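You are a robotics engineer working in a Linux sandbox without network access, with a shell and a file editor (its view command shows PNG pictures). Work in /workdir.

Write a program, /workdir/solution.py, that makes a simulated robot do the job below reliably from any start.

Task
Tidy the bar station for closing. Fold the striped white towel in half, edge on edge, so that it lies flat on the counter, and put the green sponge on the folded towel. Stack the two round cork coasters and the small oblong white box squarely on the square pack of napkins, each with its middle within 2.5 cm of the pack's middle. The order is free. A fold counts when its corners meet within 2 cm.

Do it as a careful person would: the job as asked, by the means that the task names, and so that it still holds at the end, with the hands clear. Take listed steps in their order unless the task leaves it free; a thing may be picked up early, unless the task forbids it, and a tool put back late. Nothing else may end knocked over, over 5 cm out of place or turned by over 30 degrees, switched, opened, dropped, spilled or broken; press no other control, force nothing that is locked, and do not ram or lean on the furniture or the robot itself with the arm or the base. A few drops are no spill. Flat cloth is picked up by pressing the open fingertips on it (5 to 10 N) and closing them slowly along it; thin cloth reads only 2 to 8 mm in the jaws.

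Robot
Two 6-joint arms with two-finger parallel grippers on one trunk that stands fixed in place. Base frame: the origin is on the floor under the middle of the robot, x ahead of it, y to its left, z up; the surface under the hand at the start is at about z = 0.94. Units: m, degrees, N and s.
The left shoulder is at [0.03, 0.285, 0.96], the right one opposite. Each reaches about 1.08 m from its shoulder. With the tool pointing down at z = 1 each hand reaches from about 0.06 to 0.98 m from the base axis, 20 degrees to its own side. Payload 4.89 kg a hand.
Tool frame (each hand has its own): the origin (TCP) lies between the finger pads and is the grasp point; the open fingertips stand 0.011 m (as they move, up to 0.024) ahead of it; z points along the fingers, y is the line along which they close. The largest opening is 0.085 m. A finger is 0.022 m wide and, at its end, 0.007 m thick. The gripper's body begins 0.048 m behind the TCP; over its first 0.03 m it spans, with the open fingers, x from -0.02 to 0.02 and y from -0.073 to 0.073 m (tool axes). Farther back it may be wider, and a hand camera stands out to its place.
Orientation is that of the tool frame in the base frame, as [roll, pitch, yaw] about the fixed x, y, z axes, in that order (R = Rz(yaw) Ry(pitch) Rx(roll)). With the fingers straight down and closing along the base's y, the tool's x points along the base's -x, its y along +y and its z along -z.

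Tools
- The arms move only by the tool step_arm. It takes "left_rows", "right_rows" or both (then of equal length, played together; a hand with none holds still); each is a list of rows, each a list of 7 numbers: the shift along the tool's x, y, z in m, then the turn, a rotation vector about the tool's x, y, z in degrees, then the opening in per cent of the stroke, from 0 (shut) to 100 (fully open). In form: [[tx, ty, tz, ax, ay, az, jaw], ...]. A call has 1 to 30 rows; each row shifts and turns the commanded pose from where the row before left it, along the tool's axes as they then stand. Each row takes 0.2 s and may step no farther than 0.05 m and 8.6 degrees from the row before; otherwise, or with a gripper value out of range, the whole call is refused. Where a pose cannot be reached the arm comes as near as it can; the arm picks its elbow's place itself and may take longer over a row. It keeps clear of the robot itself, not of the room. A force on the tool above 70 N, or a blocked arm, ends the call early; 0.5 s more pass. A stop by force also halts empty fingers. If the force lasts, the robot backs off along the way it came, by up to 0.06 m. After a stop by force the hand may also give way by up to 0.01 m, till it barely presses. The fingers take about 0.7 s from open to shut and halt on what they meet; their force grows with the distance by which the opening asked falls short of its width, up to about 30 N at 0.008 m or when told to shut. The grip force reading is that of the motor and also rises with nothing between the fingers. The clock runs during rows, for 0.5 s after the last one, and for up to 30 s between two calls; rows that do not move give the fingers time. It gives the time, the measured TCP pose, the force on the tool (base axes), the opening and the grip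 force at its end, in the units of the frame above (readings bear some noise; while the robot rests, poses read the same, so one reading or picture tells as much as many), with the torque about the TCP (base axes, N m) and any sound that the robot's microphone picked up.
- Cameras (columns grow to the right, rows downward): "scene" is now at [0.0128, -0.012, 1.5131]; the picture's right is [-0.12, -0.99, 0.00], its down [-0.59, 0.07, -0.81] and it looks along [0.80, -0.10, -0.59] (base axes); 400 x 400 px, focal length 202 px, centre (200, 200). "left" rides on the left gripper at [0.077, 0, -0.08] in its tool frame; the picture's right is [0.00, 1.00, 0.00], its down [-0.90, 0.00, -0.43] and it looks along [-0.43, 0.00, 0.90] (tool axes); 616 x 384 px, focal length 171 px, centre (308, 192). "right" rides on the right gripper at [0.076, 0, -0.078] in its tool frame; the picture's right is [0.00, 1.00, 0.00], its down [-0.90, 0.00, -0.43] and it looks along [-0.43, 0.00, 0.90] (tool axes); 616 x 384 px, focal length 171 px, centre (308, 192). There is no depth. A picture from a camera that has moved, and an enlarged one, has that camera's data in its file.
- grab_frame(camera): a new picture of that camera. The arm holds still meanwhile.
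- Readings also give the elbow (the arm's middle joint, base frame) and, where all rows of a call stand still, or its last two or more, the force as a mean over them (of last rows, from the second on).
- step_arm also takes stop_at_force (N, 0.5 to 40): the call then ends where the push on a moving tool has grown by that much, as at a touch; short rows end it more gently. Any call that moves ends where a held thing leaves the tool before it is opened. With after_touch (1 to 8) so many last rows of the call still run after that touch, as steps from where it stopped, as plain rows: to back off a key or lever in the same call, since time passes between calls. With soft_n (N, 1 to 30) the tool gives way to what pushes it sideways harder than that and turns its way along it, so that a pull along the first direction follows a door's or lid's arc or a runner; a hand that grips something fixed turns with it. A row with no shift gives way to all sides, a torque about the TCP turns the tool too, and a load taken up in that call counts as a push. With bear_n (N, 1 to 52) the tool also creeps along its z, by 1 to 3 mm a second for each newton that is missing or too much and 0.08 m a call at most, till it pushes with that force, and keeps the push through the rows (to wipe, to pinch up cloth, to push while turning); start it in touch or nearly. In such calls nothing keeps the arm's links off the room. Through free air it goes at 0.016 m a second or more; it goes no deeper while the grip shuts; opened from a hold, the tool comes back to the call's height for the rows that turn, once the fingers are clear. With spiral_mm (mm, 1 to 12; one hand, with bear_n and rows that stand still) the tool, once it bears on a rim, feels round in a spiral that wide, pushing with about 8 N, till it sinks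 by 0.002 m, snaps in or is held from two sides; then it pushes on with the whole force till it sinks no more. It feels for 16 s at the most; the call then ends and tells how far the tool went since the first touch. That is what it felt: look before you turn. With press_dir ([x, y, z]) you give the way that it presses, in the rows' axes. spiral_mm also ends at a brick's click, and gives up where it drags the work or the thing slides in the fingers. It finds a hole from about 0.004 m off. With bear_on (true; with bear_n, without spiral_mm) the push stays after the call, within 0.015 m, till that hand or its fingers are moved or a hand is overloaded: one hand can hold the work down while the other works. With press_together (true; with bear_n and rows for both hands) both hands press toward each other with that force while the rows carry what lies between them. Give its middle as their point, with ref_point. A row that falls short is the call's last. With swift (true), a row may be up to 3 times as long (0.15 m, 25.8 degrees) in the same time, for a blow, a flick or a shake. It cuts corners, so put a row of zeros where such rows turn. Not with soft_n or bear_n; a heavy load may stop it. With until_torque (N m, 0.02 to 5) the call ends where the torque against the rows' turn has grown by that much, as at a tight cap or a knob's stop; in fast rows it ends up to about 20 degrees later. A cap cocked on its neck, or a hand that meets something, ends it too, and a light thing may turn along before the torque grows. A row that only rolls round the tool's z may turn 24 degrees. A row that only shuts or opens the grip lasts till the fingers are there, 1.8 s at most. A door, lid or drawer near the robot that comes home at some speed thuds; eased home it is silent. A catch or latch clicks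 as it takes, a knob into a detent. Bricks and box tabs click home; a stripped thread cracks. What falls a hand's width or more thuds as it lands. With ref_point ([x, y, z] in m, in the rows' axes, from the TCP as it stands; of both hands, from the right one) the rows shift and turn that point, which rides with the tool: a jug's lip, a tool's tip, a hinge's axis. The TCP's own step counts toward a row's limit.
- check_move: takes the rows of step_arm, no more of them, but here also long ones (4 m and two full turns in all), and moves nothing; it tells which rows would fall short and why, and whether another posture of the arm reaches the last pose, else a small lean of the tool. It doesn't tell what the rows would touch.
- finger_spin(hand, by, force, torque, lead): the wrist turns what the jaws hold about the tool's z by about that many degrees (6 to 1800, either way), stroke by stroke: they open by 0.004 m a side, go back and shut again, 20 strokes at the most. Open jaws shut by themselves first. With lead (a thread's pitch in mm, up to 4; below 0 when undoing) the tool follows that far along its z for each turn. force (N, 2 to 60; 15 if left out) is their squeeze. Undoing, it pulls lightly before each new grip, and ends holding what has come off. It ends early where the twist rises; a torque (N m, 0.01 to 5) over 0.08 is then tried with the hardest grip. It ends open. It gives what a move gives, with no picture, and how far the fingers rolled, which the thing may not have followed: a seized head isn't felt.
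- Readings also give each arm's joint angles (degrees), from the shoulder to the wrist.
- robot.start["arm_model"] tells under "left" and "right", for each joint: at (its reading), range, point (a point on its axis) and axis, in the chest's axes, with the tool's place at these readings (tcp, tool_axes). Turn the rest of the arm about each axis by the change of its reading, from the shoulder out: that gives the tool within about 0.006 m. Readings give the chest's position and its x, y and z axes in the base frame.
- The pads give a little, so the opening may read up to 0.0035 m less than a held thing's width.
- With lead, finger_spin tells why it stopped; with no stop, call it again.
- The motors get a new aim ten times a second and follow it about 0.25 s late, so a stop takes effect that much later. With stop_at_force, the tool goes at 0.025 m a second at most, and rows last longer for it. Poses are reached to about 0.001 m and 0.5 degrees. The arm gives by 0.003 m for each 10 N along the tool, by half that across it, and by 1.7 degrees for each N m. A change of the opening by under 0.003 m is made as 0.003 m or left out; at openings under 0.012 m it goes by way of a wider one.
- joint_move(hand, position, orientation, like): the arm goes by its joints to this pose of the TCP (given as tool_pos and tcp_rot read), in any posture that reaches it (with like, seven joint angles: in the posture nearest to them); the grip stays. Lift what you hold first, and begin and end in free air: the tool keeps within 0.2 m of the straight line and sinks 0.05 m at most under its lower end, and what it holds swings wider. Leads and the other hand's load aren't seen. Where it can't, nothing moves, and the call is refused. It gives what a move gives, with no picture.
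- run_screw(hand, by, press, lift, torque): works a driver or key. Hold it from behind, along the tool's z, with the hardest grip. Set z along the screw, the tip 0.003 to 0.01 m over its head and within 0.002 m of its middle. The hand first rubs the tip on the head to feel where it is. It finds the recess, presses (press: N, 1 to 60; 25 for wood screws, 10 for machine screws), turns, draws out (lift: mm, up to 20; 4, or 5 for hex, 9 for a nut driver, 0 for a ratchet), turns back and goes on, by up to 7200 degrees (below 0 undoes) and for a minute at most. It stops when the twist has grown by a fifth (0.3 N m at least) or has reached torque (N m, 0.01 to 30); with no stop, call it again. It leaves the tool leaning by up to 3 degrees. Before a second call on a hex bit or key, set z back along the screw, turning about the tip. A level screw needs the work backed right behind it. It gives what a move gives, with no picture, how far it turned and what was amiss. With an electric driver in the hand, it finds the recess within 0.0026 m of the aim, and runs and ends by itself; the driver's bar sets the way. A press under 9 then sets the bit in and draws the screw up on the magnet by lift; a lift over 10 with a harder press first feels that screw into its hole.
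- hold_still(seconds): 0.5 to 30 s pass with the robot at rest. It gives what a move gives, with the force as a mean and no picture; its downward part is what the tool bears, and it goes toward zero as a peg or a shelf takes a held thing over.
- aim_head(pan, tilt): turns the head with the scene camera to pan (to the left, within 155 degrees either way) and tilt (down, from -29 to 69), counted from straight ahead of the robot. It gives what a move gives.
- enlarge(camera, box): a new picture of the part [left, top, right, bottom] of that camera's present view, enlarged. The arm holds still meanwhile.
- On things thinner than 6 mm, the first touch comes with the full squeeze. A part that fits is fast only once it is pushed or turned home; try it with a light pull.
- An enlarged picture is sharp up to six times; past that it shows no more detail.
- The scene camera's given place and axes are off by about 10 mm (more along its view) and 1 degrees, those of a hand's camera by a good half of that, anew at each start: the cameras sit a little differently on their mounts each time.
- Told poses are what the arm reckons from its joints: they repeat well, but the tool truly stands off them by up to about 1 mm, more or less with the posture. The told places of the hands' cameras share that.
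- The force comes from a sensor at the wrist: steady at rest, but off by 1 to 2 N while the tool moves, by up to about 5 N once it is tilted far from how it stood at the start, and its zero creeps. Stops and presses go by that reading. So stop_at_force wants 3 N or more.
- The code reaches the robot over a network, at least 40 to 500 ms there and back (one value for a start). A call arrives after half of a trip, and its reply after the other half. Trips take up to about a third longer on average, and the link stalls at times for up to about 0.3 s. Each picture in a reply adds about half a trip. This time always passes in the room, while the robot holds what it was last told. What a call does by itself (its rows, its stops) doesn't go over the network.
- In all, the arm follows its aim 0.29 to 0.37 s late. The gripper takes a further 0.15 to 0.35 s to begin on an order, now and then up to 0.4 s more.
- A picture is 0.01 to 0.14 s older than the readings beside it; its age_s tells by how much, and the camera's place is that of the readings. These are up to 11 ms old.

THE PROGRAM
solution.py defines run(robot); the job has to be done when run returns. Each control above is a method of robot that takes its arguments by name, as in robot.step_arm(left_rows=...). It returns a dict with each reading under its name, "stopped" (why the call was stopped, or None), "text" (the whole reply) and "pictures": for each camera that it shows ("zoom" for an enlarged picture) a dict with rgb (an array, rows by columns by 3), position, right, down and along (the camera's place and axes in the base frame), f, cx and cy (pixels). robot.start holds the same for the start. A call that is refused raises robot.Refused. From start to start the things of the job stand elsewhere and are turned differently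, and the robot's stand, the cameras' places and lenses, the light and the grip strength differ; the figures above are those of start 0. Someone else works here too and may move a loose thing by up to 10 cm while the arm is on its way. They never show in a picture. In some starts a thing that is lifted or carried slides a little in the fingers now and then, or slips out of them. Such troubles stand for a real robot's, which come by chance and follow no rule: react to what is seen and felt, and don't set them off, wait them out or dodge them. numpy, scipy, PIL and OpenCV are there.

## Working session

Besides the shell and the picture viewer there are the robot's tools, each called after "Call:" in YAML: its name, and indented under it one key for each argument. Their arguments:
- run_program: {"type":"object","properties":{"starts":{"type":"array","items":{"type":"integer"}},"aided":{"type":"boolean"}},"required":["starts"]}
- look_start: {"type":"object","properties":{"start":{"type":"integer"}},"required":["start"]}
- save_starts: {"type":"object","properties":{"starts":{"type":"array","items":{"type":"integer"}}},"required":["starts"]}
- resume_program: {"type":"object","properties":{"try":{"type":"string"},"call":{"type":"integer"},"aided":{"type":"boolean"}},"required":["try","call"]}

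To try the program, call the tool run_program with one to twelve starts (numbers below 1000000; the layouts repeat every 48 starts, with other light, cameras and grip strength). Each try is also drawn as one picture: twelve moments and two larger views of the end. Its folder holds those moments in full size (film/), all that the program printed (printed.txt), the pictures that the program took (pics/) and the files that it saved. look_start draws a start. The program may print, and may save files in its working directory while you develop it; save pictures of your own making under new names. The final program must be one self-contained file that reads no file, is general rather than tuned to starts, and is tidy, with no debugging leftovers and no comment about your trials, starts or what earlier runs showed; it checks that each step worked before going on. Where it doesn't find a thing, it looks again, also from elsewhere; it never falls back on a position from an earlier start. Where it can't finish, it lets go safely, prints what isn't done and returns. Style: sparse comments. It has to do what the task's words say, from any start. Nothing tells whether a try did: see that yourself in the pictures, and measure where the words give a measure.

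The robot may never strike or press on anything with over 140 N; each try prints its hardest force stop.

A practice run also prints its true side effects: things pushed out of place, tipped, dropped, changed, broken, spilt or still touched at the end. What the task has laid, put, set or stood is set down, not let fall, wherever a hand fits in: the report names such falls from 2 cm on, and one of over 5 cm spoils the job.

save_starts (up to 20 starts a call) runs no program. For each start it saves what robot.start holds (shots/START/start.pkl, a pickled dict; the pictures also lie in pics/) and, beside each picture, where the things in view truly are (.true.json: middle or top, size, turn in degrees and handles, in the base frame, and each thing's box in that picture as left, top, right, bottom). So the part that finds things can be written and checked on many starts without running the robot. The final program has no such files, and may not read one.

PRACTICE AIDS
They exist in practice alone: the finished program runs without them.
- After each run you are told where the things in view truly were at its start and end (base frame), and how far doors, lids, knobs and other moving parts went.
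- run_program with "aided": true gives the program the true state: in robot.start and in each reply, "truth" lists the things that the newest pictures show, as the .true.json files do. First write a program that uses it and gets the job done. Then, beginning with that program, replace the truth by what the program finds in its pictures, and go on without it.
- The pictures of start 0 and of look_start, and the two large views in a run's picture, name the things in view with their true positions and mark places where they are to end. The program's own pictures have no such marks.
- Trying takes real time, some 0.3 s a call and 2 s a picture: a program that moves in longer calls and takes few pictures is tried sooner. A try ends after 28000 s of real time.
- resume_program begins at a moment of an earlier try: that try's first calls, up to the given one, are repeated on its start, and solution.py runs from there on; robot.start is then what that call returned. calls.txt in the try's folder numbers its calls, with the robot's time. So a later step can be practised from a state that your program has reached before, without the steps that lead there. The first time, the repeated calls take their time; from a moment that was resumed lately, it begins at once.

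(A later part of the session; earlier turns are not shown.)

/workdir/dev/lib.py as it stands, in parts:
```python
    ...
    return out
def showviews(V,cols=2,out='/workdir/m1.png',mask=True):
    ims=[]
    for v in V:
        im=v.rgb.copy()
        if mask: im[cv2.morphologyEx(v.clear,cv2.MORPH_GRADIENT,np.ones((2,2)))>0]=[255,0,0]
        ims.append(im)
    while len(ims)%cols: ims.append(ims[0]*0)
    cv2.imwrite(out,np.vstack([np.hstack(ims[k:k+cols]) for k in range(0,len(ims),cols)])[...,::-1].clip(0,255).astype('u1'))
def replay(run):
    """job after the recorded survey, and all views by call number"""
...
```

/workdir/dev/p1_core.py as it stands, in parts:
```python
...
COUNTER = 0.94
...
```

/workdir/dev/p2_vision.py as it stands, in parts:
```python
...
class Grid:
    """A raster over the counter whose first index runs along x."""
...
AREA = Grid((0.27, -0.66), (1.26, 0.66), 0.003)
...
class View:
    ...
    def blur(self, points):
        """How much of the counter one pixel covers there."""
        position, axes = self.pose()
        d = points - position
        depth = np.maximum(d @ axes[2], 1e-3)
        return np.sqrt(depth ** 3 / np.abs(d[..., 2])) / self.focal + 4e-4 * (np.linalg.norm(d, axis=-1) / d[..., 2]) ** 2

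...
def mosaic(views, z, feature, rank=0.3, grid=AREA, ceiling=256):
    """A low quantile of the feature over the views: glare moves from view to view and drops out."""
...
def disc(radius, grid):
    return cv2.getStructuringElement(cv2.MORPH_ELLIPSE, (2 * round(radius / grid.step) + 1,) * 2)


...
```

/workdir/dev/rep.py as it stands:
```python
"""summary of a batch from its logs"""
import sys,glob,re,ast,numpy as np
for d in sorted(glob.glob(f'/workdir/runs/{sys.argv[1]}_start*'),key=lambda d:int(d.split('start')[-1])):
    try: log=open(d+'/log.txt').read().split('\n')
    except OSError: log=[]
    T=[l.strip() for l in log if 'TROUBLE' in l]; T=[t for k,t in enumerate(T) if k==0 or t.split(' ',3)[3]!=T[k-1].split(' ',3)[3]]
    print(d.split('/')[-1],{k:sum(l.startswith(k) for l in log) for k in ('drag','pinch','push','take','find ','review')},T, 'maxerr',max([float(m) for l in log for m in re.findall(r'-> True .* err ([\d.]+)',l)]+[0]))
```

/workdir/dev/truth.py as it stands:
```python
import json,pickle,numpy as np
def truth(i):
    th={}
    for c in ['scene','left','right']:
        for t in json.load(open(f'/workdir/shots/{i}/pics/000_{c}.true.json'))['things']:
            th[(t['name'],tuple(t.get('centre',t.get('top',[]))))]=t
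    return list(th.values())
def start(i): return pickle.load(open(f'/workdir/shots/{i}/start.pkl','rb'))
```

Call:
run_program:
  starts: [17,18,19,20,21,22,26,27,28,29,44,10]
  aided: true

```text
start 17: the program ran to its end; ended at 327 s after 147 calls; force stops 0; side effects: none; picture: runs/028_start17/film.png
truly, at the start (base frame, m): bar towel middle [0.544, 0.232, 0.941], its own corners [[0.689, 0.074, 0.941], [0.692, 0.375, 0.941], [0.408, 0.383, 0.941], [0.406, 0.082, 0.943]], 100% lying open; coaster middle [0.48, 0.001, 0.943], turned 49.0 degrees; napkin pack middle [0.875, -0.05, 0.96], turned 179.0 degrees; coaster middle [0.506, -0.199, 0.943], turned 170.0 degrees; cocktail pick box middle [0.994, -0.035, 0.955], turned 90.0 degrees; sponge middle [0.824, 0.156, 0.956]
truly, at the end (base frame, m): bar towel middle [0.507, 0.231, 0.942], its own corners [[0.576, 0.075, 0.943], [0.576, 0.377, 0.943], [0.579, 0.378, 0.941], [0.568, 0.077, 0.941]], 52% lying open; coaster middle [0.874, -0.052, 0.989], turned 71.0 degrees; napkin pack middle [0.875, -0.05, 0.96], turned 179.0 degrees; coaster middle [0.873, -0.051, 0.983], turned 148.0 degrees; cocktail pick box middle [0.874, -0.051, 1.007], turned 89.0 degrees; sponge middle [0.703, -0.303, 0.981]; ice block middle [0.64, -0.508, 1.01], turned 85.0 degrees; cutting board middle [0.579, -0.584, 0.96], turned 92.0 degrees; rinser plate middle [0.695, -0.288, 0.963], slid to -0.0 (shut 0.0, open 0.006); small shaker tin middle [0.775, -0.525, 1.183], turned 90.0 degrees
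truly, parts that move: rinser plate slides from 0 (shut) to 6 (open) mm: -0 at the start, -0 to -0 on the way, -0 at the end
Not done: the sponge is not on the folded towel

start 18: the program ran to its end; ended at 210 s after 114 calls; force stops 0; side effects: none; picture: runs/028_start18/film.png
truly, at the start (base frame, m): bar towel middle [0.544, 0.231, 0.941], its own corners [[0.69, 0.073, 0.941], [0.692, 0.375, 0.941], [0.408, 0.383, 0.941], [0.406, 0.082, 0.943]], 100% lying open; coaster middle [0.455, -0.069, 0.943], turned -152.0 degrees; napkin pack middle [0.899, -0.104, 0.96], turned -118.0 degrees; coaster middle [0.516, -0.226, 0.943], turned -107.0 degrees; cocktail pick box middle [0.763, -0.081, 0.955], turned 90.0 degrees; sponge middle [0.982, 0.253, 0.956]; rinser plate middle [0.695, -0.288, 0.963], slid to -0.0 (shut 0.0, open 0.006); ice block middle [0.64, -0.508, 1.01], turned 85.0 degrees; small shaker tin middle [0.775, -0.525, 1.183], turned 90.0 degrees; cutting board middle [0.579, -0.584, 0.96], turned 92.0 degrees; shaker tin middle [0.775, -0.525, 1.05], turned 90.0 degrees
truly, at the end (base frame, m): bar towel middle [0.512, 0.231, 0.942], its own corners [[0.572, 0.073, 0.943], [0.58, 0.374, 0.943], [0.59, 0.378, 0.941], [0.58, 0.077, 0.941]], 55% lying open; coaster middle [0.899, -0.103, 0.989], turned -173.0 degrees; napkin pack middle [0.899, -0.104, 0.96], turned -118.0 degrees; coaster middle [0.899, -0.103, 0.983], turned -119.0 degrees; cocktail pick box middle [0.899, -0.104, 1.007], turned 62.0 degrees; sponge middle [0.517, 0.232, 0.958]; ice block middle [0.64, -0.508, 1.01], turned 85.0 degrees; cutting board middle [0.579, -0.584, 0.96], turned 92.0 degrees; rinser plate middle [0.695, -0.288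, 0.963], slid to -0.0 (shut 0.0, open 0.006); small shaker tin middle [0.775, -0.525, 1.183], turned 90.0 degrees
truly, parts that move: rinser plate slides from 0 (shut) to 6 (open) mm: -0 at the start, -0 to -0 on the way, -0 at the end

start 19: the program ran to its end; ended at 247 s after 133 calls; force stops 0; side effects: none; picture: runs/028_start19/film.png
truly, at the start (base frame, m): bar towel middle [0.544, 0.232, 0.941], its own corners [[0.689, 0.074, 0.941], [0.692, 0.375, 0.941], [0.408, 0.383, 0.941], [0.406, 0.082, 0.943]], 100% lying open; coaster middle [0.448, -0.023, 0.943], turned -119.0 degrees; napkin pack middle [0.835, 0.025, 0.96], turned -124.0 degrees; coaster middle [0.445, -0.252, 0.943], turned 160.0 degrees; cocktail pick box middle [0.937, 0.312, 0.955], turned 90.0 degrees; sponge middle [0.759, 0.276, 0.956]; rinser plate middle [0.695, -0.288, 0.963], slid to -0.0 (shut 0.0, open 0.006)
truly, at the end (base frame, m): bar towel middle [0.506, 0.231, 0.942], its own corners [[0.572, 0.073, 0.943], [0.581, 0.375, 0.943], [0.58, 0.378, 0.941], [0.565, 0.077, 0.941]], 51% lying open; coaster middle [0.838, 0.022, 0.983], turned -140.0 degrees; napkin pack middle [0.835, 0.025, 0.96], turned -124.0 degrees; coaster middle [0.838, 0.022, 0.989], turned 155.0 degrees; cocktail pick box middle [0.836, 0.021, 1.007], turned 56.0 degrees; sponge middle [0.509, 0.231, 0.958]; ice block middle [0.64, -0.508, 1.01], turned 85.0 degrees; cutting board middle [0.579, -0.584, 0.96], turned 92.0 degrees; rinser plate middle [0.695, -0.288, 0.963], slid to -0.0 (shut 0.0, open 0.006); small shaker tin middle [0.775, -0.525, 1.183], turned 90.0 degrees
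truly, parts that move: rinser plate slides from 0 (shut) to 6 (open) mm: -0 at the start, -0 to -0 on the way, -0 at the end
Trouble: the second coaster is not in the fingers

start 20: the program ran to its end; ended at 260 s after 129 calls; force stops 0; side effects: none; picture: runs/028_start20/film.png
truly, at the start (base frame, m): bar towel middle [0.544, 0.231, 0.941], its own corners [[0.69, 0.073, 0.941], [0.692, 0.375, 0.941], [0.408, 0.383, 0.941], [0.406, 0.082, 0.943]], 100% lying open; coaster middle [0.529, -0.023, 0.943], turned 63.0 degrees; napkin pack middle [0.67, -0.098, 0.96], turned -62.0 degrees; coaster middle [0.521, -0.305, 0.943], turned -98.0 degrees; cocktail pick box middle [0.846, 0.031, 0.955], turned 90.0 degrees; sponge middle [0.816, 0.122, 0.956]; rinser plate middle [0.695, -0.288, 0.963], slid to -0.0 (shut 0.0, open 0.006); ice block middle [0.64, -0.508, 1.01], turned 85.0 degrees; small shaker tin middle [0.775, -0.525, 1.183], turned 90.0 degrees; shaker tin middle [0.775, -0.525, 1.05], turned 90.0 degrees; cutting board middle [0.579, -0.584, 0.96], turned 92.0 degrees
truly, at the end (base frame, m): bar towel middle [0.504, 0.229, 0.942], its own corners [[0.57, 0.072, 0.943], [0.576, 0.374, 0.943], [0.569, 0.381, 0.941], [0.572, 0.079, 0.941]], 52% lying open; mixing counter top [0.76, -0.6, 0.94], turned 90.0 degrees; coaster middle [0.67, -0.099, 0.983], turned 84.0 degrees; napkin pack middle [0.67, -0.098, 0.96], turned -62.0 degrees; coaster middle [0.671, -0.098, 0.989], turned -99.0 degrees; cocktail pick box middle [0.669, -0.099, 1.007], turned 118.0 degrees; sponge middle [0.509, 0.232, 0.958]; ice block middle [0.64, -0.508, 1.01], turned 85.0 degrees; cutting board middle [0.579, -0.584, 0.96],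 turned 92.0 degrees; rinser plate middle [0.695, -0.288, 0.963], slid to -0.0 (shut 0.0, open 0.006); small shaker tin middle [0.775, -0.525, 1.183], turned 90.0 degrees
truly, parts that move: rinser plate slides from 0 (shut) to 6 (open) mm: -0 at the start, -0 to -0 on the way, -0 at the end
Trouble: the second coaster is not in the fingers

start 21: the program ran to its end; ended at 245 s after 126 calls; force stops 0; side effects: none; picture: runs/028_start21/film.png
truly, at the start (base frame, m): bar towel middle [0.544, 0.231, 0.941], its own corners [[0.69, 0.073, 0.941], [0.692, 0.375, 0.941], [0.408, 0.383, 0.941], [0.406, 0.082, 0.943]], 100% lying open; coaster middle [0.481, -0.036, 0.943], turned 159.0 degrees; napkin pack middle [0.625, -0.057, 0.96], turned 43.0 degrees; coaster middle [0.512, -0.235, 0.943], turned 53.0 degrees; cocktail pick box middle [0.889, -0.068, 0.955], turned 90.0 degrees; sponge middle [0.75, 0.189, 0.956]; rinser plate middle [0.695, -0.288, 0.963], slid to -0.0 (shut 0.0, open 0.006); ice block middle [0.64, -0.508, 1.01], turned 85.0 degrees
truly, at the end (base frame, m): bar towel middle [0.504, 0.232, 0.942], its own corners [[0.572, 0.074, 0.943], [0.578, 0.376, 0.943], [0.572, 0.382, 0.941], [0.568, 0.08, 0.941]], 51% lying open; coaster middle [0.627, -0.056, 0.983], turned 157.0 degrees; napkin pack middle [0.625, -0.057, 0.96], turned 43.0 degrees; coaster middle [0.626, -0.054, 0.989], turned 52.0 degrees; cocktail pick box middle [0.625, -0.056, 1.007], turned 43.0 degrees; sponge middle [0.508, 0.233, 0.958]; ice block middle [0.64, -0.508, 1.01], turned 85.0 degrees; cutting board middle [0.579, -0.584, 0.96], turned 92.0 degrees; rinser plate middle [0.695, -0.288, 0.963], slid to -0.0 (shut 0.0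, open 0.006); small shaker tin middle [0.775, -0.525, 1.183], turned 90.0 degrees
truly, parts that move: rinser plate slides from 0 (shut) to 6 (open) mm: -0 at the start, -0 to -0 on the way, -0 at the end
Trouble: the fingers met something on their way down

start 22: the program ran to its end; ended at 208 s after 113 calls; force stops 0; side effects: none; picture: runs/028_start22/film.png
truly, at the start (base frame, m): bar towel middle [0.544, 0.181, 0.941], its own corners [[0.69, 0.023, 0.941], [0.692, 0.325, 0.941], [0.408, 0.333, 0.941], [0.406, 0.032, 0.943]], 100% lying open; coaster middle [0.466, -0.035, 0.943], turned 88.0 degrees; napkin pack middle [0.881, -0.116, 0.96], turned -121.0 degrees; coaster middle [0.47, -0.205, 0.943], turned 6.0 degrees; cocktail pick box middle [1.0, 0.094, 0.955], turned 90.0 degrees; sponge middle [0.796, 0.221, 0.956]; rinser plate middle [0.695, -0.338, 0.963], slid to -0.0 (shut 0.0, open 0.006)
truly, at the end (base frame, m): bar towel middle [0.504, 0.182, 0.942], its own corners [[0.572, 0.026, 0.943], [0.575, 0.327, 0.943], [0.575, 0.33, 0.941], [0.567, 0.029, 0.941]], 50% lying open; coaster middle [0.883, -0.118, 0.989], turned 35.0 degrees; napkin pack middle [0.881, -0.116, 0.96], turned -121.0 degrees; coaster middle [0.883, -0.118, 0.983], turned -18.0 degrees; cocktail pick box middle [0.882, -0.117, 1.007], turned 59.0 degrees; sponge middle [0.508, 0.185, 0.958]; ice block middle [0.64, -0.558, 1.01], turned 85.0 degrees; cutting board middle [0.579, -0.634, 0.96], turned 92.0 degrees; rinser plate middle [0.695, -0.338, 0.963], slid to -0.0 (shut 0.0, open 0.006)
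truly, parts that move: rinser plate slides from 0 (shut) to 6 (open) mm: -0 at the start, -0 to -0 on the way, -0 at the end

start 26: the program ran to its end; ended at 201 s after 112 calls; force stops 0; side effects: none; picture: runs/028_start26/film.png
truly, at the start (base frame, m): bar towel middle [0.544, 0.281, 0.941], its own corners [[0.69, 0.123, 0.941], [0.692, 0.425, 0.941], [0.408, 0.433, 0.941], [0.406, 0.132, 0.943]], 100% lying open; mixing counter top [0.76, -0.55, 0.94], turned 90.0 degrees; coaster middle [0.58, -0.016, 0.943], turned 84.0 degrees; napkin pack middle [0.725, -0.015, 0.96], turned -106.0 degrees; coaster middle [0.492, -0.188, 0.943], turned 65.0 degrees; cocktail pick box middle [0.879, -0.013, 0.955], turned 90.0 degrees; sponge middle [0.751, 0.143, 0.956]; rinser plate middle [0.695, -0.238, 0.963], slid to -0.0 (shut 0.0, open 0.006); ice block middle [0.64, -0.458, 1.01], turned 85.0 degrees
truly, at the end (base frame, m): bar towel middle [0.505, 0.282, 0.942], its own corners [[0.574, 0.125, 0.943], [0.577, 0.427, 0.943], [0.574, 0.432, 0.941], [0.568, 0.13, 0.941]], 52% lying open; mixing counter top [0.76, -0.55, 0.94], turned 90.0 degrees; coaster middle [0.727, -0.018, 0.983], turned 62.0 degrees; napkin pack middle [0.725, -0.015, 0.96], turned -106.0 degrees; coaster middle [0.726, -0.014, 0.989], turned 63.0 degrees; cocktail pick box middle [0.725, -0.018, 1.007], turned 74.0 degrees; sponge middle [0.508, 0.281, 0.958]; ice block middle [0.64, -0.458, 1.01], turned 85.0 degrees; cutting board middle [0.579, -0.534, 0.96], turned 92.0 degrees; small shaker tin middle [0.775, -0.475, 1.183], turned 90.0 degrees; rinser plate middle [0.695, -0.238, 0.963], slid to -0.0 (shut 0.0, open 0.006); shaker tin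 middle [0.775, -0.475, 1.05], turned 90.0 degrees
truly, parts that move: rinser plate slides from 0 (shut) to 6 (open) mm: -0 at the start, -0 to -0 on the way, -0 at the end

start 27: the program ran to its end; ended at 278 s after 131 calls; force stops 0; side effects: none; picture: runs/028_start27/film.png
truly, at the start (base frame, m): bar towel middle [0.544, 0.231, 0.941], its own corners [[0.69, 0.073, 0.941], [0.692, 0.375, 0.941], [0.408, 0.383, 0.941], [0.406, 0.082, 0.943]], 100% lying open; coaster middle [0.451, -0.092, 0.943], turned 117.0 degrees; napkin pack middle [0.694, 0.007, 0.96], turned 162.0 degrees; coaster middle [0.513, -0.284, 0.943], turned 79.0 degrees; cocktail pick box middle [0.934, 0.293, 0.955], turned 90.0 degrees; sponge middle [0.94, 0.194, 0.956]; rinser plate middle [0.695, -0.288, 0.963], slid to -0.0 (shut 0.0, open 0.006)
truly, at the end (base frame, m): bar towel middle [0.506, 0.233, 0.942], its own corners [[0.571, 0.075, 0.943], [0.58, 0.377, 0.943], [0.579, 0.38, 0.941], [0.565, 0.079, 0.941]], 51% lying open; coaster middle [0.693, 0.007, 0.983], turned 118.0 degrees; napkin pack middle [0.694, 0.007, 0.96], turned 162.0 degrees; coaster middle [0.697, 0.007, 0.989], turned 79.0 degrees; cocktail pick box middle [0.694, 0.007, 1.007], turned 72.0 degrees; sponge middle [0.506, 0.232, 0.958]; ice block middle [0.64, -0.508, 1.01], turned 85.0 degrees; cutting board middle [0.579, -0.584, 0.96], turned 92.0 degrees; rinser plate middle [0.695, -0.288, 0.963], slid to -0.0 (shut 0.0, open 0.006); small shaker tin middle [0.775, -0.525, 1.183], turned 90.0 degrees
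truly, parts that move: rinser plate slides from 0 (shut) to 6 (open) mm: -0 at the start, -0 to -0 on the way, -0 at the end
Trouble: the fingers met something on their way down

start 28: the program ran to its end; ended at 247 s after 114 calls; force stops 0; side effects: none; picture: runs/028_start28/film.png
truly, at the start (base frame, m): bar towel middle [0.544, 0.231, 0.941], its own corners [[0.69, 0.073, 0.941], [0.692, 0.375, 0.941], [0.408, 0.383, 0.941], [0.406, 0.082, 0.943]], 100% lying open; mixing counter top [0.76, -0.6, 0.94], turned 90.0 degrees; coaster middle [0.475, -0.006, 0.943], turned 129.0 degrees; napkin pack middle [0.649, 0.011, 0.96], turned 29.0 degrees; coaster middle [0.494, -0.163, 0.943], turned -2.0 degrees; cocktail pick box middle [0.874, -0.085, 0.955], turned 90.0 degrees; sponge middle [0.908, 0.145, 0.956]; rinser plate middle [0.695, -0.288, 0.963], slid to -0.0 (shut 0.0, open 0.006)
truly, at the end (base frame, m): bar towel middle [0.508, 0.237, 0.942], its own corners [[0.573, 0.08, 0.942], [0.574, 0.381, 0.943], [0.576, 0.389, 0.941], [0.582, 0.088, 0.941]], 55% lying open; coaster middle [0.651, 0.013, 0.983], turned 139.0 degrees; napkin pack middle [0.649, 0.011, 0.96], turned 29.0 degrees; coaster middle [0.651, 0.012, 0.989], turned -4.0 degrees; cocktail pick box middle [0.65, 0.013, 1.007], turned 119.0 degrees; sponge middle [0.513, 0.239, 0.958]; ice block middle [0.64, -0.508, 1.01], turned 85.0 degrees; cutting board middle [0.579, -0.584, 0.96], turned 92.0 degrees; rinser plate middle [0.695, -0.288, 0.963], slid to -0.0 (shut 0.0, open 0.006); small shaker tin middle [0.775, -0.525, 1.183], turned 90.0 degrees
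truly, parts that move: rinser plate slides from 0 (shut) to 6 (open) mm: -0 at the start, -0 to -0 on the way, -0 at the end

start 29: the program ran to its end; ended at 217 s after 114 calls; force stops 0; side effects: none; picture: runs/028_start29/film.png
truly, at the start (base frame, m): bar towel middle [0.544, 0.281, 0.941], its own corners [[0.69, 0.123, 0.941], [0.692, 0.425, 0.941], [0.408, 0.433, 0.941], [0.406, 0.132, 0.943]], 100% lying open; coaster middle [0.574, -0.025, 0.943], turned -110.0 degrees; napkin pack middle [0.837, 0.063, 0.96], turned -122.0 degrees; coaster middle [0.464, -0.275, 0.943], turned 9.0 degrees; cocktail pick box middle [0.881, 0.203, 0.955], turned 90.0 degrees; sponge middle [0.766, 0.407, 0.956]; rinser plate middle [0.695, -0.238, 0.963], slid to -0.0 (shut 0.0, open 0.006)
truly, at the end (base frame, m): bar towel middle [0.506, 0.281, 0.942], its own corners [[0.572, 0.123, 0.942], [0.583, 0.425, 0.943], [0.58, 0.426, 0.941], [0.562, 0.125, 0.941]], 51% lying open; mixing counter top [0.76, -0.55, 0.94], turned 90.0 degrees; coaster middle [0.837, 0.061, 0.983], turned -121.0 degrees; napkin pack middle [0.837, 0.063, 0.96], turned -122.0 degrees; coaster middle [0.837, 0.062, 0.989], turned 6.0 degrees; cocktail pick box middle [0.836, 0.062, 1.007], turned 58.0 degrees; sponge middle [0.509, 0.283, 0.958]; ice block middle [0.64, -0.458, 1.01], turned 85.0 degrees; cutting board middle [0.579, -0.534, 0.96], turned 92.0 degrees; small shaker tin middle [0.775, -0.475, 1.183], turned 90.0 degrees; rinser plate middle [0.695, -0.238, 0.963], slid to -0.0 (shut 0.0, open 0.006); shaker tin middle [0.775, -0.475, 1.05], turned 90.0 degrees
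truly, parts that move: rinser plate slides from 0 (shut) to 6 (open) mm: -0 at the start, -0 to -0 on the way, -0 at the end

start 44: the program ran to its end; ended at 312 s after 155 calls; force stops 0; side effects: none; picture: runs/028_start44/film.png
truly, at the start (base frame, m): bar towel middle [0.956, -0.131, 0.941], its own corners [[0.81, 0.026, 0.941], [0.808, -0.275, 0.941], [1.092, -0.283, 0.941], [1.094, 0.018, 0.943]], 100% lying open; mixing counter top [0.74, 0.7, 0.94], turned -90.0 degrees; coaster middle [0.975, 0.198, 0.943], turned 74.0 degrees; napkin pack middle [0.597, 0.015, 0.96], turned 163.0 degrees; coaster middle [1.018, 0.36, 0.943], turned 104.0 degrees; cocktail pick box middle [0.446, 0.021, 0.955], turned -90.0 degrees; sponge middle [0.648, -0.21, 0.956]
truly, at the end (base frame, m): bar towel middle [0.791, -0.066, 0.942], its own corners [[0.864, 0.088, 0.941], [0.855, -0.214, 0.941], [0.858, -0.217, 0.943], [0.863, 0.084, 0.945]], 53% lying open; coaster middle [0.598, 0.014, 0.983], turned 58.0 degrees; napkin pack middle [0.597, 0.015, 0.96], turned 164.0 degrees; coaster middle [0.599, 0.015, 0.989], turned 99.0 degrees; cocktail pick box middle [0.597, 0.016, 1.007], turned -107.0 degrees; sponge middle [0.794, -0.066, 0.958]; small shaker tin middle [0.725, 0.625, 1.183], turned -90.0 degrees
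truly, parts that move: rinser plate slides from 0 (shut) to 6 (open) mm: -0 at the start, -0 to -0 on the way, -0 at the end

start 10: the program ran to its end; ended at 363 s after 192 calls; force stops 0; side effects: none; picture: runs/028_start10/film.png
truly, at the start (base frame, m): bar towel middle [0.956, -0.131, 0.941], its own corners [[0.81, 0.026, 0.941], [0.808, -0.275, 0.941], [1.092, -0.283, 0.941], [1.094, 0.018, 0.943]], 100% lying open; mixing counter top [0.74, 0.7, 0.94], turned -90.0 degrees; coaster middle [0.843, 0.165, 0.943], turned -18.0 degrees; napkin pack middle [0.688, -0.043, 0.96], turned 73.0 degrees; coaster middle [1.015, 0.386, 0.943], turned -85.0 degrees; cocktail pick box middle [0.422, 0.024, 0.955], turned -90.0 degrees; sponge middle [0.672, -0.265, 0.956]; rinser plate middle [0.805, 0.388, 0.963], slid to -0.0 (shut 0.0, open 0.006)
truly, at the end (base frame, m): bar towel middle [0.853, 0.012, 0.943], its own corners [[0.921, 0.168, 0.941], [0.916, -0.134, 0.941], [0.921, -0.14, 0.943], [0.926, 0.162, 0.943]], 52% lying open; coaster middle [0.688, -0.041, 0.983], turned -17.0 degrees; napkin pack middle [0.688, -0.043, 0.96], turned 73.0 degrees; coaster middle [0.687, -0.041, 0.989], turned -88.0 degrees; cocktail pick box middle [0.687, -0.042, 1.007], turned -106.0 degrees; sponge middle [0.858, 0.01, 0.958]; small shaker tin middle [0.725, 0.625, 1.183], turned -90.0 degrees
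truly, parts that move: rinser plate slides from 0 (shut) to 6 (open) mm: -0 at the start, -0 to -0 on the way, -0 at the end
Trouble: the fingers met something on their way down
```

```bash
cd /workdir/dev; python3 rep.py 028; cut -c1-200 ../runs/028_start17/log.txt | sed -n '1,400p' | grep -v refine | sed -n '20,260p'
```

```text
028_start10 {'drag': 1, 'pinch': 1, 'push': 4, 'take': 6, 'find ': 14, 'review': 1} ['TROUBLE in take the fingers met something on their way down'] maxerr 2.1
028_start17 {'drag': 0, 'pinch': 1, 'push': 0, 'take': 5, 'find ': 8, 'review': 2} [] maxerr 23.2
028_start18 {'drag': 0, 'pinch': 1, 'push': 0, 'take': 4, 'find ': 7, 'review': 1} [] maxerr 5.8
028_start19 {'drag': 0, 'pinch': 1, 'push': 0, 'take': 5, 'find ': 8, 'review': 1} ['TROUBLE in take the second coaster is not in the fingers'] maxerr 3.1
028_start20 {'drag': 0, 'pinch': 1, 'push': 0, 'take': 5, 'find ': 8, 'review': 1} ['TROUBLE in take the second coaster is not in the fingers'] maxerr 1.9
028_start21 {'drag': 0, 'pinch': 1, 'push': 0, 'take': 5, 'find ': 9, 'review': 1} ['TROUBLE in take the fingers met something on their way down'] maxerr 2.1
028_start22 {'drag': 0, 'pinch': 1, 'push': 0, 'take': 4, 'find ': 7, 'review': 1} [] maxerr 2.8
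028_start26 {'drag': 0, 'pinch': 1, 'push': 0, 'take': 4, 'find ': 7, 'review': 1} [] maxerr 2.5
028_start27 {'drag': 0, 'pinch': 1, 'push': 0, 'take': 5, 'find ': 8, 'review': 1} ['TROUBLE in take the fingers met something on their way down'] maxerr 2.7
028_start28 {'drag': 0, 'pinch': 1, 'push': 0, 'take': 4, 'find ': 7, 'review': 1} [] maxerr 2.1
028_start29 {'drag': 0, 'pinch': 1, 'push': 0, 'take': 4, 'find ': 7, 'review': 1} [] maxerr 2.7
028_start44 {'drag': 1, 'pinch': 1, 'push': 3, 'take': 4, 'find ': 11, 'review': 1} [] maxerr 3.0
  -> corners [[0.41,0.382],[0.406,0.086],[0.688,0.074],[0.692,0.378]] [0.314,0.29] [[0.689, 0.074, 0.941], [0.692, 0.375, 0.941], [0.408, 0.383, 0.941], [0.406, 0.082, 0.943]] 0.943
  #22 t=41 2s n=6 l[0.554,0.357,1.087] F[-0.1,-0.2,0.] w85.1 g0 r[0.547,0.103,1.088] F[0.1,0.,-0.2] w85.1 g0 
see_towel
  -> corners [[0.414,0.382],[0.406,0.086],[0.686,0.072],[0.692,0.378]] [0.313,0.29] [[0.689, 0.074, 0.941], [0.692, 0.375, 0.941], [0.408, 0.383, 0.941], [0.406, 0.082, 0.943]] 0.943
pinch
  #25 t=44 2s n=7 l[0.554,0.357,0.983] F[-0.2,0.1,-0.2] w37.2 g0 r[0.548,0.103,0.982] F[0.,0.3,-0.1] w37.2 g0 
  #26 t=47 4s n=7 stop_at_force=4 l[0.556,0.357,0.964] F[-0.1,0.1,1.3] w37.2 g0 STOP stopped in row 7 (left hand): the force on the tool changed by as much as was asked; the c
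  #27 t=49 8s n=6 stop_at_force=4 r[0.547,0.102,0.963] F[-0.4,-0.3,1.5] w37.2 g1 STOP stopped in row 6 (right hand): the force on the tool changed by as much as was asked; the 
  #28 t=50 5s n=3 bear_n=7 l[0.556,0.357,0.964] F[-0.5,0.3,8.9] w37.6 g1 r[0.547,0.102,0.963] F[-0.8,-0.5,8.2] w37.2 g1 
  #29 t=63 53s n=8 bear_n=7 l[0.556,0.357,0.966] F[-0.6,-0.3,6.2] w3.3 g5 r[0.547,0.102,0.965] F[-0.8,0.6,7.1] w2.4 g43 
  #30 t=65 8s n=5 l[0.556,0.357,0.987] F[-0.1,0.3,-0.6] w2.9 g5 r[0.547,0.102,0.986] F[0.2,0.,-0.7] w2.4 g44 
lay
  #31 t=68 13s n=11 l[0.616,0.355,1.109] F[1.4,0.6,-0.7] w2.9 g5 r[0.608,0.1,1.109] F[-0.7,1.4,0.4] w2.4 g42 
  #32 t=73 21s n=17 l[0.451,0.36,0.976] F[1.4,1.1,-0.8] w2.0 g42 r[0.444,0.105,0.976] F[-0.1,1.,0.5] w2.4 g43 
  #33 t=75 9s n=4 l[0.451,0.36,0.976] F[1.1,1.5,-0.6] w25.3 g0 r[0.444,0.105,0.976] F[0.,0.7,0.5] w25.5 g0 
  #34 t=77 5s n=6 l[0.428,0.36,1.031] F[0.8,1.2,-1.4] w25.3 g0 r[0.421,0.106,1.031] F[-0.9,0.9,1.1] w25.5 g0 
  #35 t=80 2s n=9 l[0.529,0.36,1.17] F[-0.1,0.4,-0.4] w85.1 g0 r[0.53,0.1,1.171] F[-0.1,-0.4,-0.3] w84.7 g0 
  ** #36 bar towel now at [0.506, 0.231, 0.942] tilt None
see_towel
  -> corners [[0.578,0.378],[0.444,0.358],[0.442,0.084],[0.576,0.078]] [0.144,0.304] [[0.576, 0.076, 0.943], [0.576, 0.378, 0.943], [0.579, 0.379, 0.941], [0.568, 0.078, 0.941]] 0.96
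lay_sponge
bring sponge
  #38 t=86 5s n=19 l[0.827,0.157,1.093] F[-0.2,-0.1,-0.4] w85.1 g0 r[0.36,-0.4,1.198] F[0.3,0.3,-0.5] w84.7 g0 
spot sponge
  -> True [0.825,0.158] yaw 33 foot 0.940 true [0.824, 0.156, 0.956] tilt None err 1.8
carry sponge
take sponge
  #40 t=88 2s n=5 l[0.825,0.157,1.016] F[0.2,0.,-0.2] w85.1 g0 
  #41 t=91 5s n=13 stop_at_force=4 l[0.825,0.158,0.967] F[-0.2,0.5,-0.2] w85.1 g0 
  #42 t=94 10s n=6 l[0.825,0.158,0.97] F[-0.4,0.3,5.] w38.5 g11 
holding
  -> True -0.0 [33.  0.  0.]
ferry
  #43 t=100 19s n=22 l[0.51,0.23,0.991] F[0.2,0.4,-0.6] w38.1 g8 
holding
  -> True -0.4 [33.  0.  0.]
set_down
  #44 t=102 11s n=7 stop_at_force=3.5 l[0.51,0.229,0.974] F[0.3,0.5,1.1] w38.5 g9 STOP stopped in row 7 (left hand): the force on the tool changed by as much as was asked; the c
release
  #45 t=104 7s n=4 l[0.51,0.229,0.974] F[0.1,0.5,-0.9] w85.1 g0 
  #46 t=107 3s n=10 l[0.51,0.229,1.099] F[0.1,0.4,-0.7] w85.1 g0 
find sponge
  ** #47 sponge now at [0.509, 0.229, 0.958] tilt None
spot sponge
  -> True [0.51,0.227] yaw 90 foot 0.946 true [0.509, 0.229, 0.958] tilt None err 2.7
pile
find pack
  #48 t=114 13s n=28 l[0.799,0.079,1.169] F[0.4,0.7,-1.] w85.1 g0 r[0.816,-0.18,1.17] F[0.,0.6,0.7] w84.7 g0 
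spot pack
  -> True [0.874,-0.052] yaw -1 foot 0.940 true [0.875, -0.05, 0.96] tilt 0 err 2.0
bring second coaster
  #51 t=118 8s n=14 l[0.482,-0.127,1.087] F[1.2,1.2,-0.2] w85.1 g0 r[0.482,-0.272,1.087] F[-0.6,1.,1.] w84.7 g0 
spot second coaster
  -> True [0.507,-0.198] yaw 0 foot 0.940 true [0.506, -0.199, 0.943] tilt 0 err 1.7
carry second coaster
take second coaster
  #54 t=121 5s n=5 l[0.483,-0.127,1.011] F[1.4,1.3,-0.8] w0.0 g30 r[0.483,-0.268,1.012] F[-0.4,0.7,1.3] w0.0 g27 
  #55 t=124 10s n=12 stop_at_force=4 l[0.5,-0.126,0.969] F[0.5,1.,-0.7] w0.0 g30 r[0.501,-0.269,0.968] F[-0.4,0.8,0.8] w0.0 g27 
  #56 t=125 4s n=2 stop_at_force=4 l[0.501,-0.127,0.964] F[1.2,1.1,2.3] w0.0 g31 
  #57 t=127 3s n=2 stop_at_force=4 r[0.501,-0.269,0.964] F[-0.5,0.7,1.4] w0.0 g27 STOP stopped in row 2 (right hand): the force on the tool changed by as much as was asked; the 
  #58 t=128 2s n=4 l[0.5,-0.136,0.965] F[0.8,1.3,-1.] w0.0 g30 r[0.501,-0.26,0.963] F[-0.2,0.6,1.] w0.0 g28 
  #59 t=130 3s n=5 bear_n=10 press_together=True l[0.501,-0.137,0.965] F[0.4,11.1,1.9] w0.0 g33 r[0.501,-0.259,0.964] F[0.,-8.4,0.9] w0.0 g33 
holding
  -> True 9.6 [-90.  21.  -2.]
ferry
  #60 t=136 12s n=27 l[0.89,0.008,1.018] F[3.5,9.5,-0.8] w0.0 g33 r[0.846,-0.106,1.019] F[-4.,-7.2,1.3] w0.0 g33 
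holding
  -> True 9.0 [-90.  21.  -2.]
stack_has_moved
  ** #61 coaster now at [0.873, -0.051, 0.997] tilt 3
  -> False
set_down
  #63 t=139 3s n=7 stop_at_force=4.0 l[0.891,0.008,1.006] F[0.4,0.9,0.1] w0.0 g31 r[0.847,-0.106,1.009] F[-0.9,1.1,-0.4] w0.0 g27 STOP stopped in row 5 (left hand): the force on the tool changed by as
release
  #64 t=141 2s n=5 l[0.895,0.018,1.011] F[1.2,0.9,0.1] w0.0 g30 r[0.842,-0.116,1.013] F[-0.9,1.4,0.4] w0.0 g27 
  #65 t=144 2s n=10 l[0.877,0.024,1.131] F[1.,1.6,-0.3] w85.1 g0 r[0.825,-0.11,1.135] F[-0.1,0.9,0.] w85.1 g0 
find second coaster
  ** #66 coaster now at [0.874, -0.052, 0.983] tilt 0
spot second coaster
  -> True [0.876,-0.049] yaw 0 foot 0.980 true [0.874, -0.052, 0.983] tilt 0 err 3.2
find second coaster
  #68 t=146 2s n=7 l[0.802,0.08,1.171] F[1.3,1.2,-0.9] w85.1 g0 r[0.817,-0.179,1.17] F[-0.4,1.2,0.3] w85.1 g0 
spot second coaster
  -> True [0.874,-0.051] yaw 0 foot 0.980 true [0.874, -0.052, 0.983] tilt 0 err 1.4
bring first coaster
  #71 t=151 3s n=15 l[0.507,0.072,1.087] F[0.5,2.,1.6] w85.1 g0 r[0.415,-0.036,1.089] F[-1.1,1.,0.2] w85.1 g0 
spot first coaster
  -> True [0.482,0.002] yaw 0 foot 0.940 true [0.48, 0.001, 0.943] tilt 0 err 1.9
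carry first coaster
take first coaster
  #74 t=154 2s n=5 l[0.509,0.072,1.011] F[-0.1,2.3,1.4] w0.0 g35 r[0.418,-0.036,1.011] F[-0.9,1.5,0.3] w0.0 g34 
  #75 t=157 4s n=12 stop_at_force=4 l[0.523,0.06,0.969] F[0.2,1.7,0.9] w0.0 g35 r[0.432,-0.049,0.968] F[-1.1,1.3,0.5] w0.0 g35 
  #76 t=158 1s n=2 stop_at_force=4 l[0.522,0.061,0.964] F[0.,2.1,1.8] w0.0 g35 STOP stopped in row 2 (left hand): the force on the tool changed by as much as was asked; the c
  #77 t=160 1s n=2 stop_at_force=4 r[0.431,-0.048,0.963] F[-0.5,0.5,2.1] w0.0 g34 
  #78 t=161 2s n=4 l[0.517,0.055,0.964] F[0.6,2.3,0.3] w0.0 g35 r[0.436,-0.042,0.963] F[-2.,0.,3.] w0.0 g35 
  #79 t=163 3s n=5 bear_n=10 press_together=True l[0.517,0.054,0.965] F[7.5,9.5,1.4] w0.0 g33 r[0.437,-0.041,0.963] F[-6.8,-6.1,5.3] w0.0 g33 
holding
  -> True 9.9 [-130.   15.  -15.]
ferry
  #80 t=170 12s n=30 l[0.888,0.009,1.021] F[2.,5.1,-0.3] w0.0 g33 r[0.848,-0.107,1.025] F[-1.8,-1.8,0.6] w0.0 g34 
holding
  -> True 3.4 [-130.   15.  -15.]
  #81 t=172 3s n=5 bear_n=10 press_together=True l[0.888,0.009,1.02] F[3.8,10.,-0.7] w0.0 g33 r[0.849,-0.107,1.025] F[-3.6,-7.2,0.8] w0.0 g33 
stack_has_moved
  -> False
set_down
  #84 t=174 3s n=6 stop_at_force=4.0 l[0.889,0.009,1.009] F[1.1,2.8,-0.6] w0.0 g32 r[0.849,-0.107,1.012] F[-0.7,0.2,0.4] w0.0 g34 STOP stopped in row 5 (left hand): the force on the tool changed by as
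release
  #85 t=176 2s n=5 l[0.891,0.02,1.014] F[1.1,1.7,-0.5] w0.0 g35 r[0.846,-0.118,1.016] F[-0.4,1.4,0.3] w0.0 g34 
  #86 t=179 3s n=10 l[0.875,0.025,1.135] F[0.4,1.3,-0.4] w85.1 g0 r[0.828,-0.112,1.139] F[-0.7,0.9,0.1] w85.1 g0 
find first coaster
spot first coaster
  -> True [0.877,-0.049] yaw 0 foot 0.986 true [0.874, -0.051, 0.989] tilt 0 err 3.4
find first coaster
  #89 t=182 2s n=7 l[0.802,0.081,1.17] F[1.1,0.6,-1.3] w85.1 g0 r[0.818,-0.179,1.17] F[-0.5,0.8,0.3] w85.1 g0 
spot first coaster
  -> True [0.875,-0.049] yaw 0 foot 0.986 true [0.874, -0.051, 0.989] tilt 0 err 2.0
bring box
  #92 t=187 3s n=19 l[0.361,0.401,1.2] F[-0.2,0.,-0.7] w85.1 g0 r[0.949,-0.036,1.084] F[-1.1,1.7,1.2] w85.1 g0 
spot box
  -> True [0.994,-0.035] yaw 0 foot 0.940 true [0.994, -0.035, 0.955] tilt 0 err 0.4
carry box
take box
  #94 t=190 2s n=5 r[0.953,-0.035,1.011] F[-0.6,1.,1.5] w85.1 g0 
  #95 t=194 3s n=13 stop_at_force=4 r[0.978,-0.034,0.967] F[-0.8,1.7,1.1] w85.1 g0 
  #96 t=196 6s n=6 r[0.978,-0.033,0.967] F[-0.9,1.6,1.1] w58.7 g33 
holding
  -> True -0.2 [-180.   30.    0.]
ferry
  #97 t=200 8s n=13 r[0.857,-0.05,1.032] F[-0.3,1.,0.3] w58.7 g33 
holding
  -> True -0.0 [-180.   30.    0.]
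stack_has_moved
  ** #98 cocktail pick box now at [0.874, -0.051, 1.02] tilt 0
  -> False
set_down
  #100 t=203 6s n=7 stop_at_force=3.5 r[0.858,-0.05,1.019] F[-0.9,1.1,2.8] w58.7 g33 STOP stopped in row 6 (right hand): the force on the tool changed by as much as was asked; the 
release
  #101 t=205 2s n=4 r[0.858,-0.05,1.019] F[-0.7,1.1,1.4] w85.1 g0 
  #102 t=208 2s n=10 r[0.833,-0.049,1.137] F[-0.7,1.5,0.3] w85.1 g0 
find box
  ** #103 cocktail pick box now at [0.874, -0.051, 1.007] tilt 0
spot box
  -> True [0.873,-0.052] yaw -2 foot 0.992 true [0.874, -0.051, 1.007] tilt 0 err 0.9
review
  #104 t=215 5s n=30 l[0.499,0.22,1.22] F[-0.1,0.7,-0.9] w85.1 g0 r[0.5,-0.219,1.222] F[0.3,-0.2,-0.7] w85.1 g0 
  #107 t=220 3s n=15 l[0.62,0.239,1.2] F[0.1,0.4,-0.2] w85.1 g0 r[0.62,-0.24,1.2] F[-0.2,0.2,-0.2] w85.1 g0 
  #110 t=223 2s n=10 l[0.81,0.201,1.14] F[1.7,1.5,-1.] w85.1 g0 r[0.809,-0.2,1.14] F[0.2,1.1,0.6] w85.1 g0 
  #113 t=227 2s n=12 l[0.75,0.239,1.181] F[0.4,0.5,-1.2] w85.1 g0 r[0.75,-0.24,1.179] F[-0.3,0.8,-0.1] w85.1 g0 
  #116 t=231 3s n=14 l[0.62,0.17,1.181] F[0.2,0.7,-0.5] w85.1 g0 r[0.62,-0.17,1.18] F[0.4,0.1,-0.4] w85.1 g0 
see_towel
  -> corners [[0.665,-0.212],[0.611,-0.33],[0.735,-0.368],[0.777,-0.279]] [0.142,0.147] [[0.576, 0.076, 0.943], [0.576, 0.378, 0.943], [0.579, 0.379, 0.941], [0.568, 0.078, 0.941]] 0.96
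spot sponge
  -> True [0.51,0.229] yaw 90 foot 0.946 true [0.509, 0.229, 0.958] tilt None err 0.7
spot box
  -> True [0.873,-0.052] yaw -1 foot 0.992 true [0.874, -0.051, 1.007] tilt 0 err 1.5
fold
lay_sponge
bring sponge
  #119 t=268 20s n=27 l[0.51,0.252,1.095] F[0.4,1.6,2.9] w85.1 g0 r[0.359,-0.399,1.202] F[-0.1,0.5,-0.8] w85.1 g0 
spot sponge
  -> True [0.511,0.234] yaw 90 foot 0.946 true [0.509, 0.229, 0.958] tilt None err 5.7
carry sponge
take sponge
  #121 t=270 1s n=5 l[0.511,0.257,1.023] F[0.1,2.3,2.5] w85.1 g0 
  #122 t=274 3s n=13 stop_at_force=4 l[0.511,0.238,0.975] F[0.5,1.6,2.8] w85.1 g0 
  #123 t=276 8s n=6 l[0.511,0.239,0.977] F[-0.3,2.1,7.7] w38.5 g9 
holding
  -> True -0.6 [-90.  -0. -22.]
ferry
  #124 t=283 22s n=30 l[0.672,-0.232,1.019] F[0.3,2.1,0.4] w38.1 g6 
  #125 t=285 6s n=5 l[0.695,-0.299,1.019] F[1.3,1.8,0.3] w38.1 g6 
holding
  -> True -0.6 [-90.  -0. -22.]
set_down
  #126 t=287 9s n=14 stop_at_force=3.5 l[0.695,-0.298,1.004] F[1.4,2.,3.3] w38.5 g7 STOP stopped in row 7 (left hand): the force on the tool changed by as much as was asked; the c
  #127 t=289 5s n=10 stop_at_force=3.5 l[0.695,-0.298,1.003] F[0.6,1.8,3.6] w38.5 g8 STOP stopped in row 3 (left hand): the force on the tool changed by as much as was asked; the c
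  #128 t=290 5s n=10 stop_at_force=3.5 l[0.695,-0.299,1.002] F[0.7,2.,4.2] w38.5 g8 STOP stopped in row 4 (left hand): the force on the tool changed by as much as was asked; the c
release
  #129 t=293 10s n=4 l[0.695,-0.299,1.002] F[1.,1.5,0.3] w85.1 g0 
  #130 t=296 8s n=10 l[0.665,-0.276,1.12] F[0.6,2.,-0.1] w85.1 g0 
find sponge
  ** #131 sponge now at [0.703, -0.303, 0.981] tilt None
spot sponge
  -> True [0.724,-0.313] yaw 154 foot 0.946 true [0.703, -0.303, 0.981] tilt None err 23.2
pile
review
  #132 t=301 15s n=18 l[0.501,0.22,1.223] F[0.9,0.8,-0.7] w85.1 g0 r[0.5,-0.221,1.22] F[0.2,0.8,-0.7] w85.1 g0 
  #135 t=306 12s n=15 l[0.62,0.24,1.2] F[0.2,0.8,-0.5] w85.1 g0 r[0.621,-0.24,1.199] F[0.5,0.1,-0.4] w85.1 g0 
  #138 t=309 9s n=10 l[0.81,0.199,1.141] F[1.3,1.4,-0.7] w85.1 g0 r[0.809,-0.2,1.141] F[0.1,1.6,1.3] w85.1 g0 
  #141 t=313 11s n=12 l[0.749,0.24,1.18] F[1.5,0.8,-0.9] w85.1 g0 r[0.75,-0.24,1.179] F[0.7,1.5,0.2] w85.1 g0 
  #144 t=318 13s n=14 l[0.62,0.17,1.179] F[0.4,0.3,0.1] w85.1 g0 r[0.62,-0.17,1.18] F[0.6,0.2,-0.4] w85.1 g0 
see_towel
  -> corners [[0.452,0.385],[0.439,0.083],[0.576,0.076],[0.58,0.377]] [0.306,0.148] [[0.576, 0.075, 0.943], [0.576, 0.377, 0.943], [0.579, 0.378, 0.941], [0.568, 0.077, 0.941]] 0.96
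spot sponge
  -> True [0.709,-0.304] yaw 154 foot 0.946 true [0.703, -0.303, 0.981] tilt None err 6.1
spot box
  -> True [0.873,-0.052] yaw -1 foot 0.992 true [0.874, -0.051, 1.007] tilt 0 err 1.4
  #147 t=327 29s n=13 l[0.359,0.399,1.2] F[0.3,0.2,-0.2] w85.1 g0 r[0.36,-0.4,1.199] F[0.5,0.8,-0.3] w85.1 g0 
```

```bash
cd /workdir/dev; cat > t19.py <<'E'
from lib import *
job,V=replay('028_start17')
views=[V[n] for n in sorted(V) if 104<n<119]
grid = Grid(AREA.low, AREA.xy[-1, -1], 0.002)
image, count = mosaic(views, COUNTER + 0.002, warmth, 0.5, grid, 246)
rgb=np.dstack([mosaic(views,COUNTER+0.002,lambda r:r[...,k],0.5,grid)[0] for k in range(3)])
cv2.imwrite('/workdir/m1.png',np.vstack([rgb[::-1,::-1,::-1],np.dstack([image*200]*3)[::-1,::-1]]).clip(0,255).astype('u1'))
print([c.tint for c in job.rig.cameras.values()])
E
python3 t19.py
```

```text
[array([0.9482, 0.9496, 1.1017], dtype=float32), array([0.9401, 0.9619, 1.0979], dtype=float32)]
```

View /workdir/m1.png

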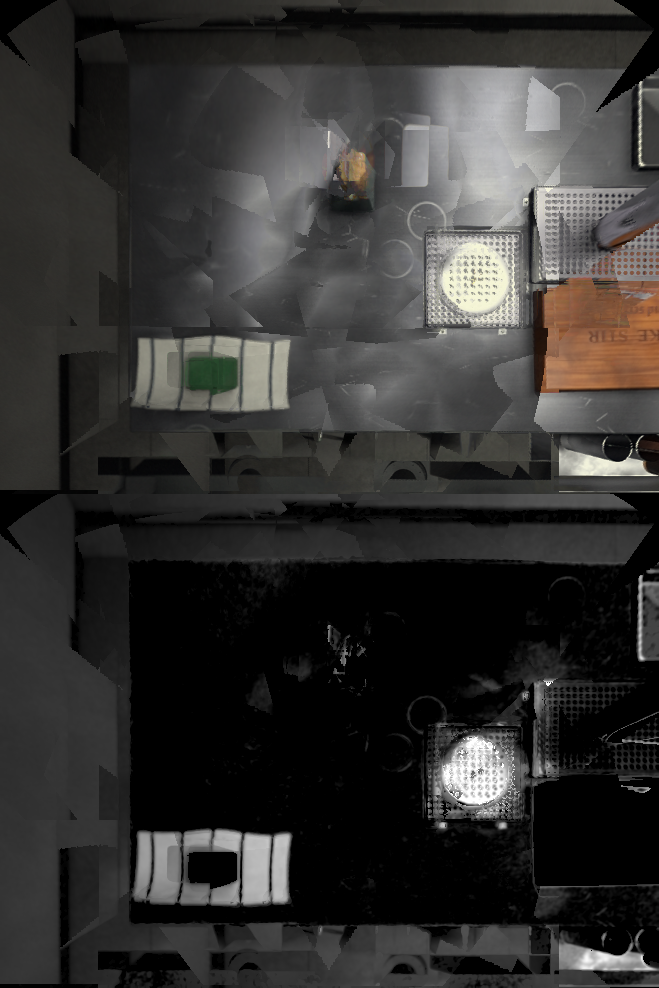

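```bash
cd /workdir/dev; cat >> t19.py <<'E'
level = max(0.5, cv2.blur(image, disc(0.04, grid).shape).max()); print(level, image[385:395,150:160].mean())
m0=(image > 0.57 * level).astype(np.uint8)
m1 = cv2.morphologyEx(m0, cv2.MORPH_OPEN, disc(0.0015, grid))
m2 = cv2.morphologyEx(m1, cv2.MORPH_CLOSE, disc(0.008, grid))
m3 = ndimage.binary_fill_holes(m2).astype(np.uint8)
core = cv2.morphologyEx(m3, cv2.MORPH_OPEN, disc(0.03, grid))
m4=m3 & cv2.dilate(core, disc(0.016, grid))
cv2.imwrite('/workdir/m1.png',np.vstack([m[50:300][::-1,::-1]*255 for m in (m0,m2,m4)]))
E
python3 t19.py
```

```text
[array([0.9482, 0.9496, 1.1017], dtype=float32), array([0.9401, 0.9619, 1.0979], dtype=float32)]
1.1179763 0.0
```

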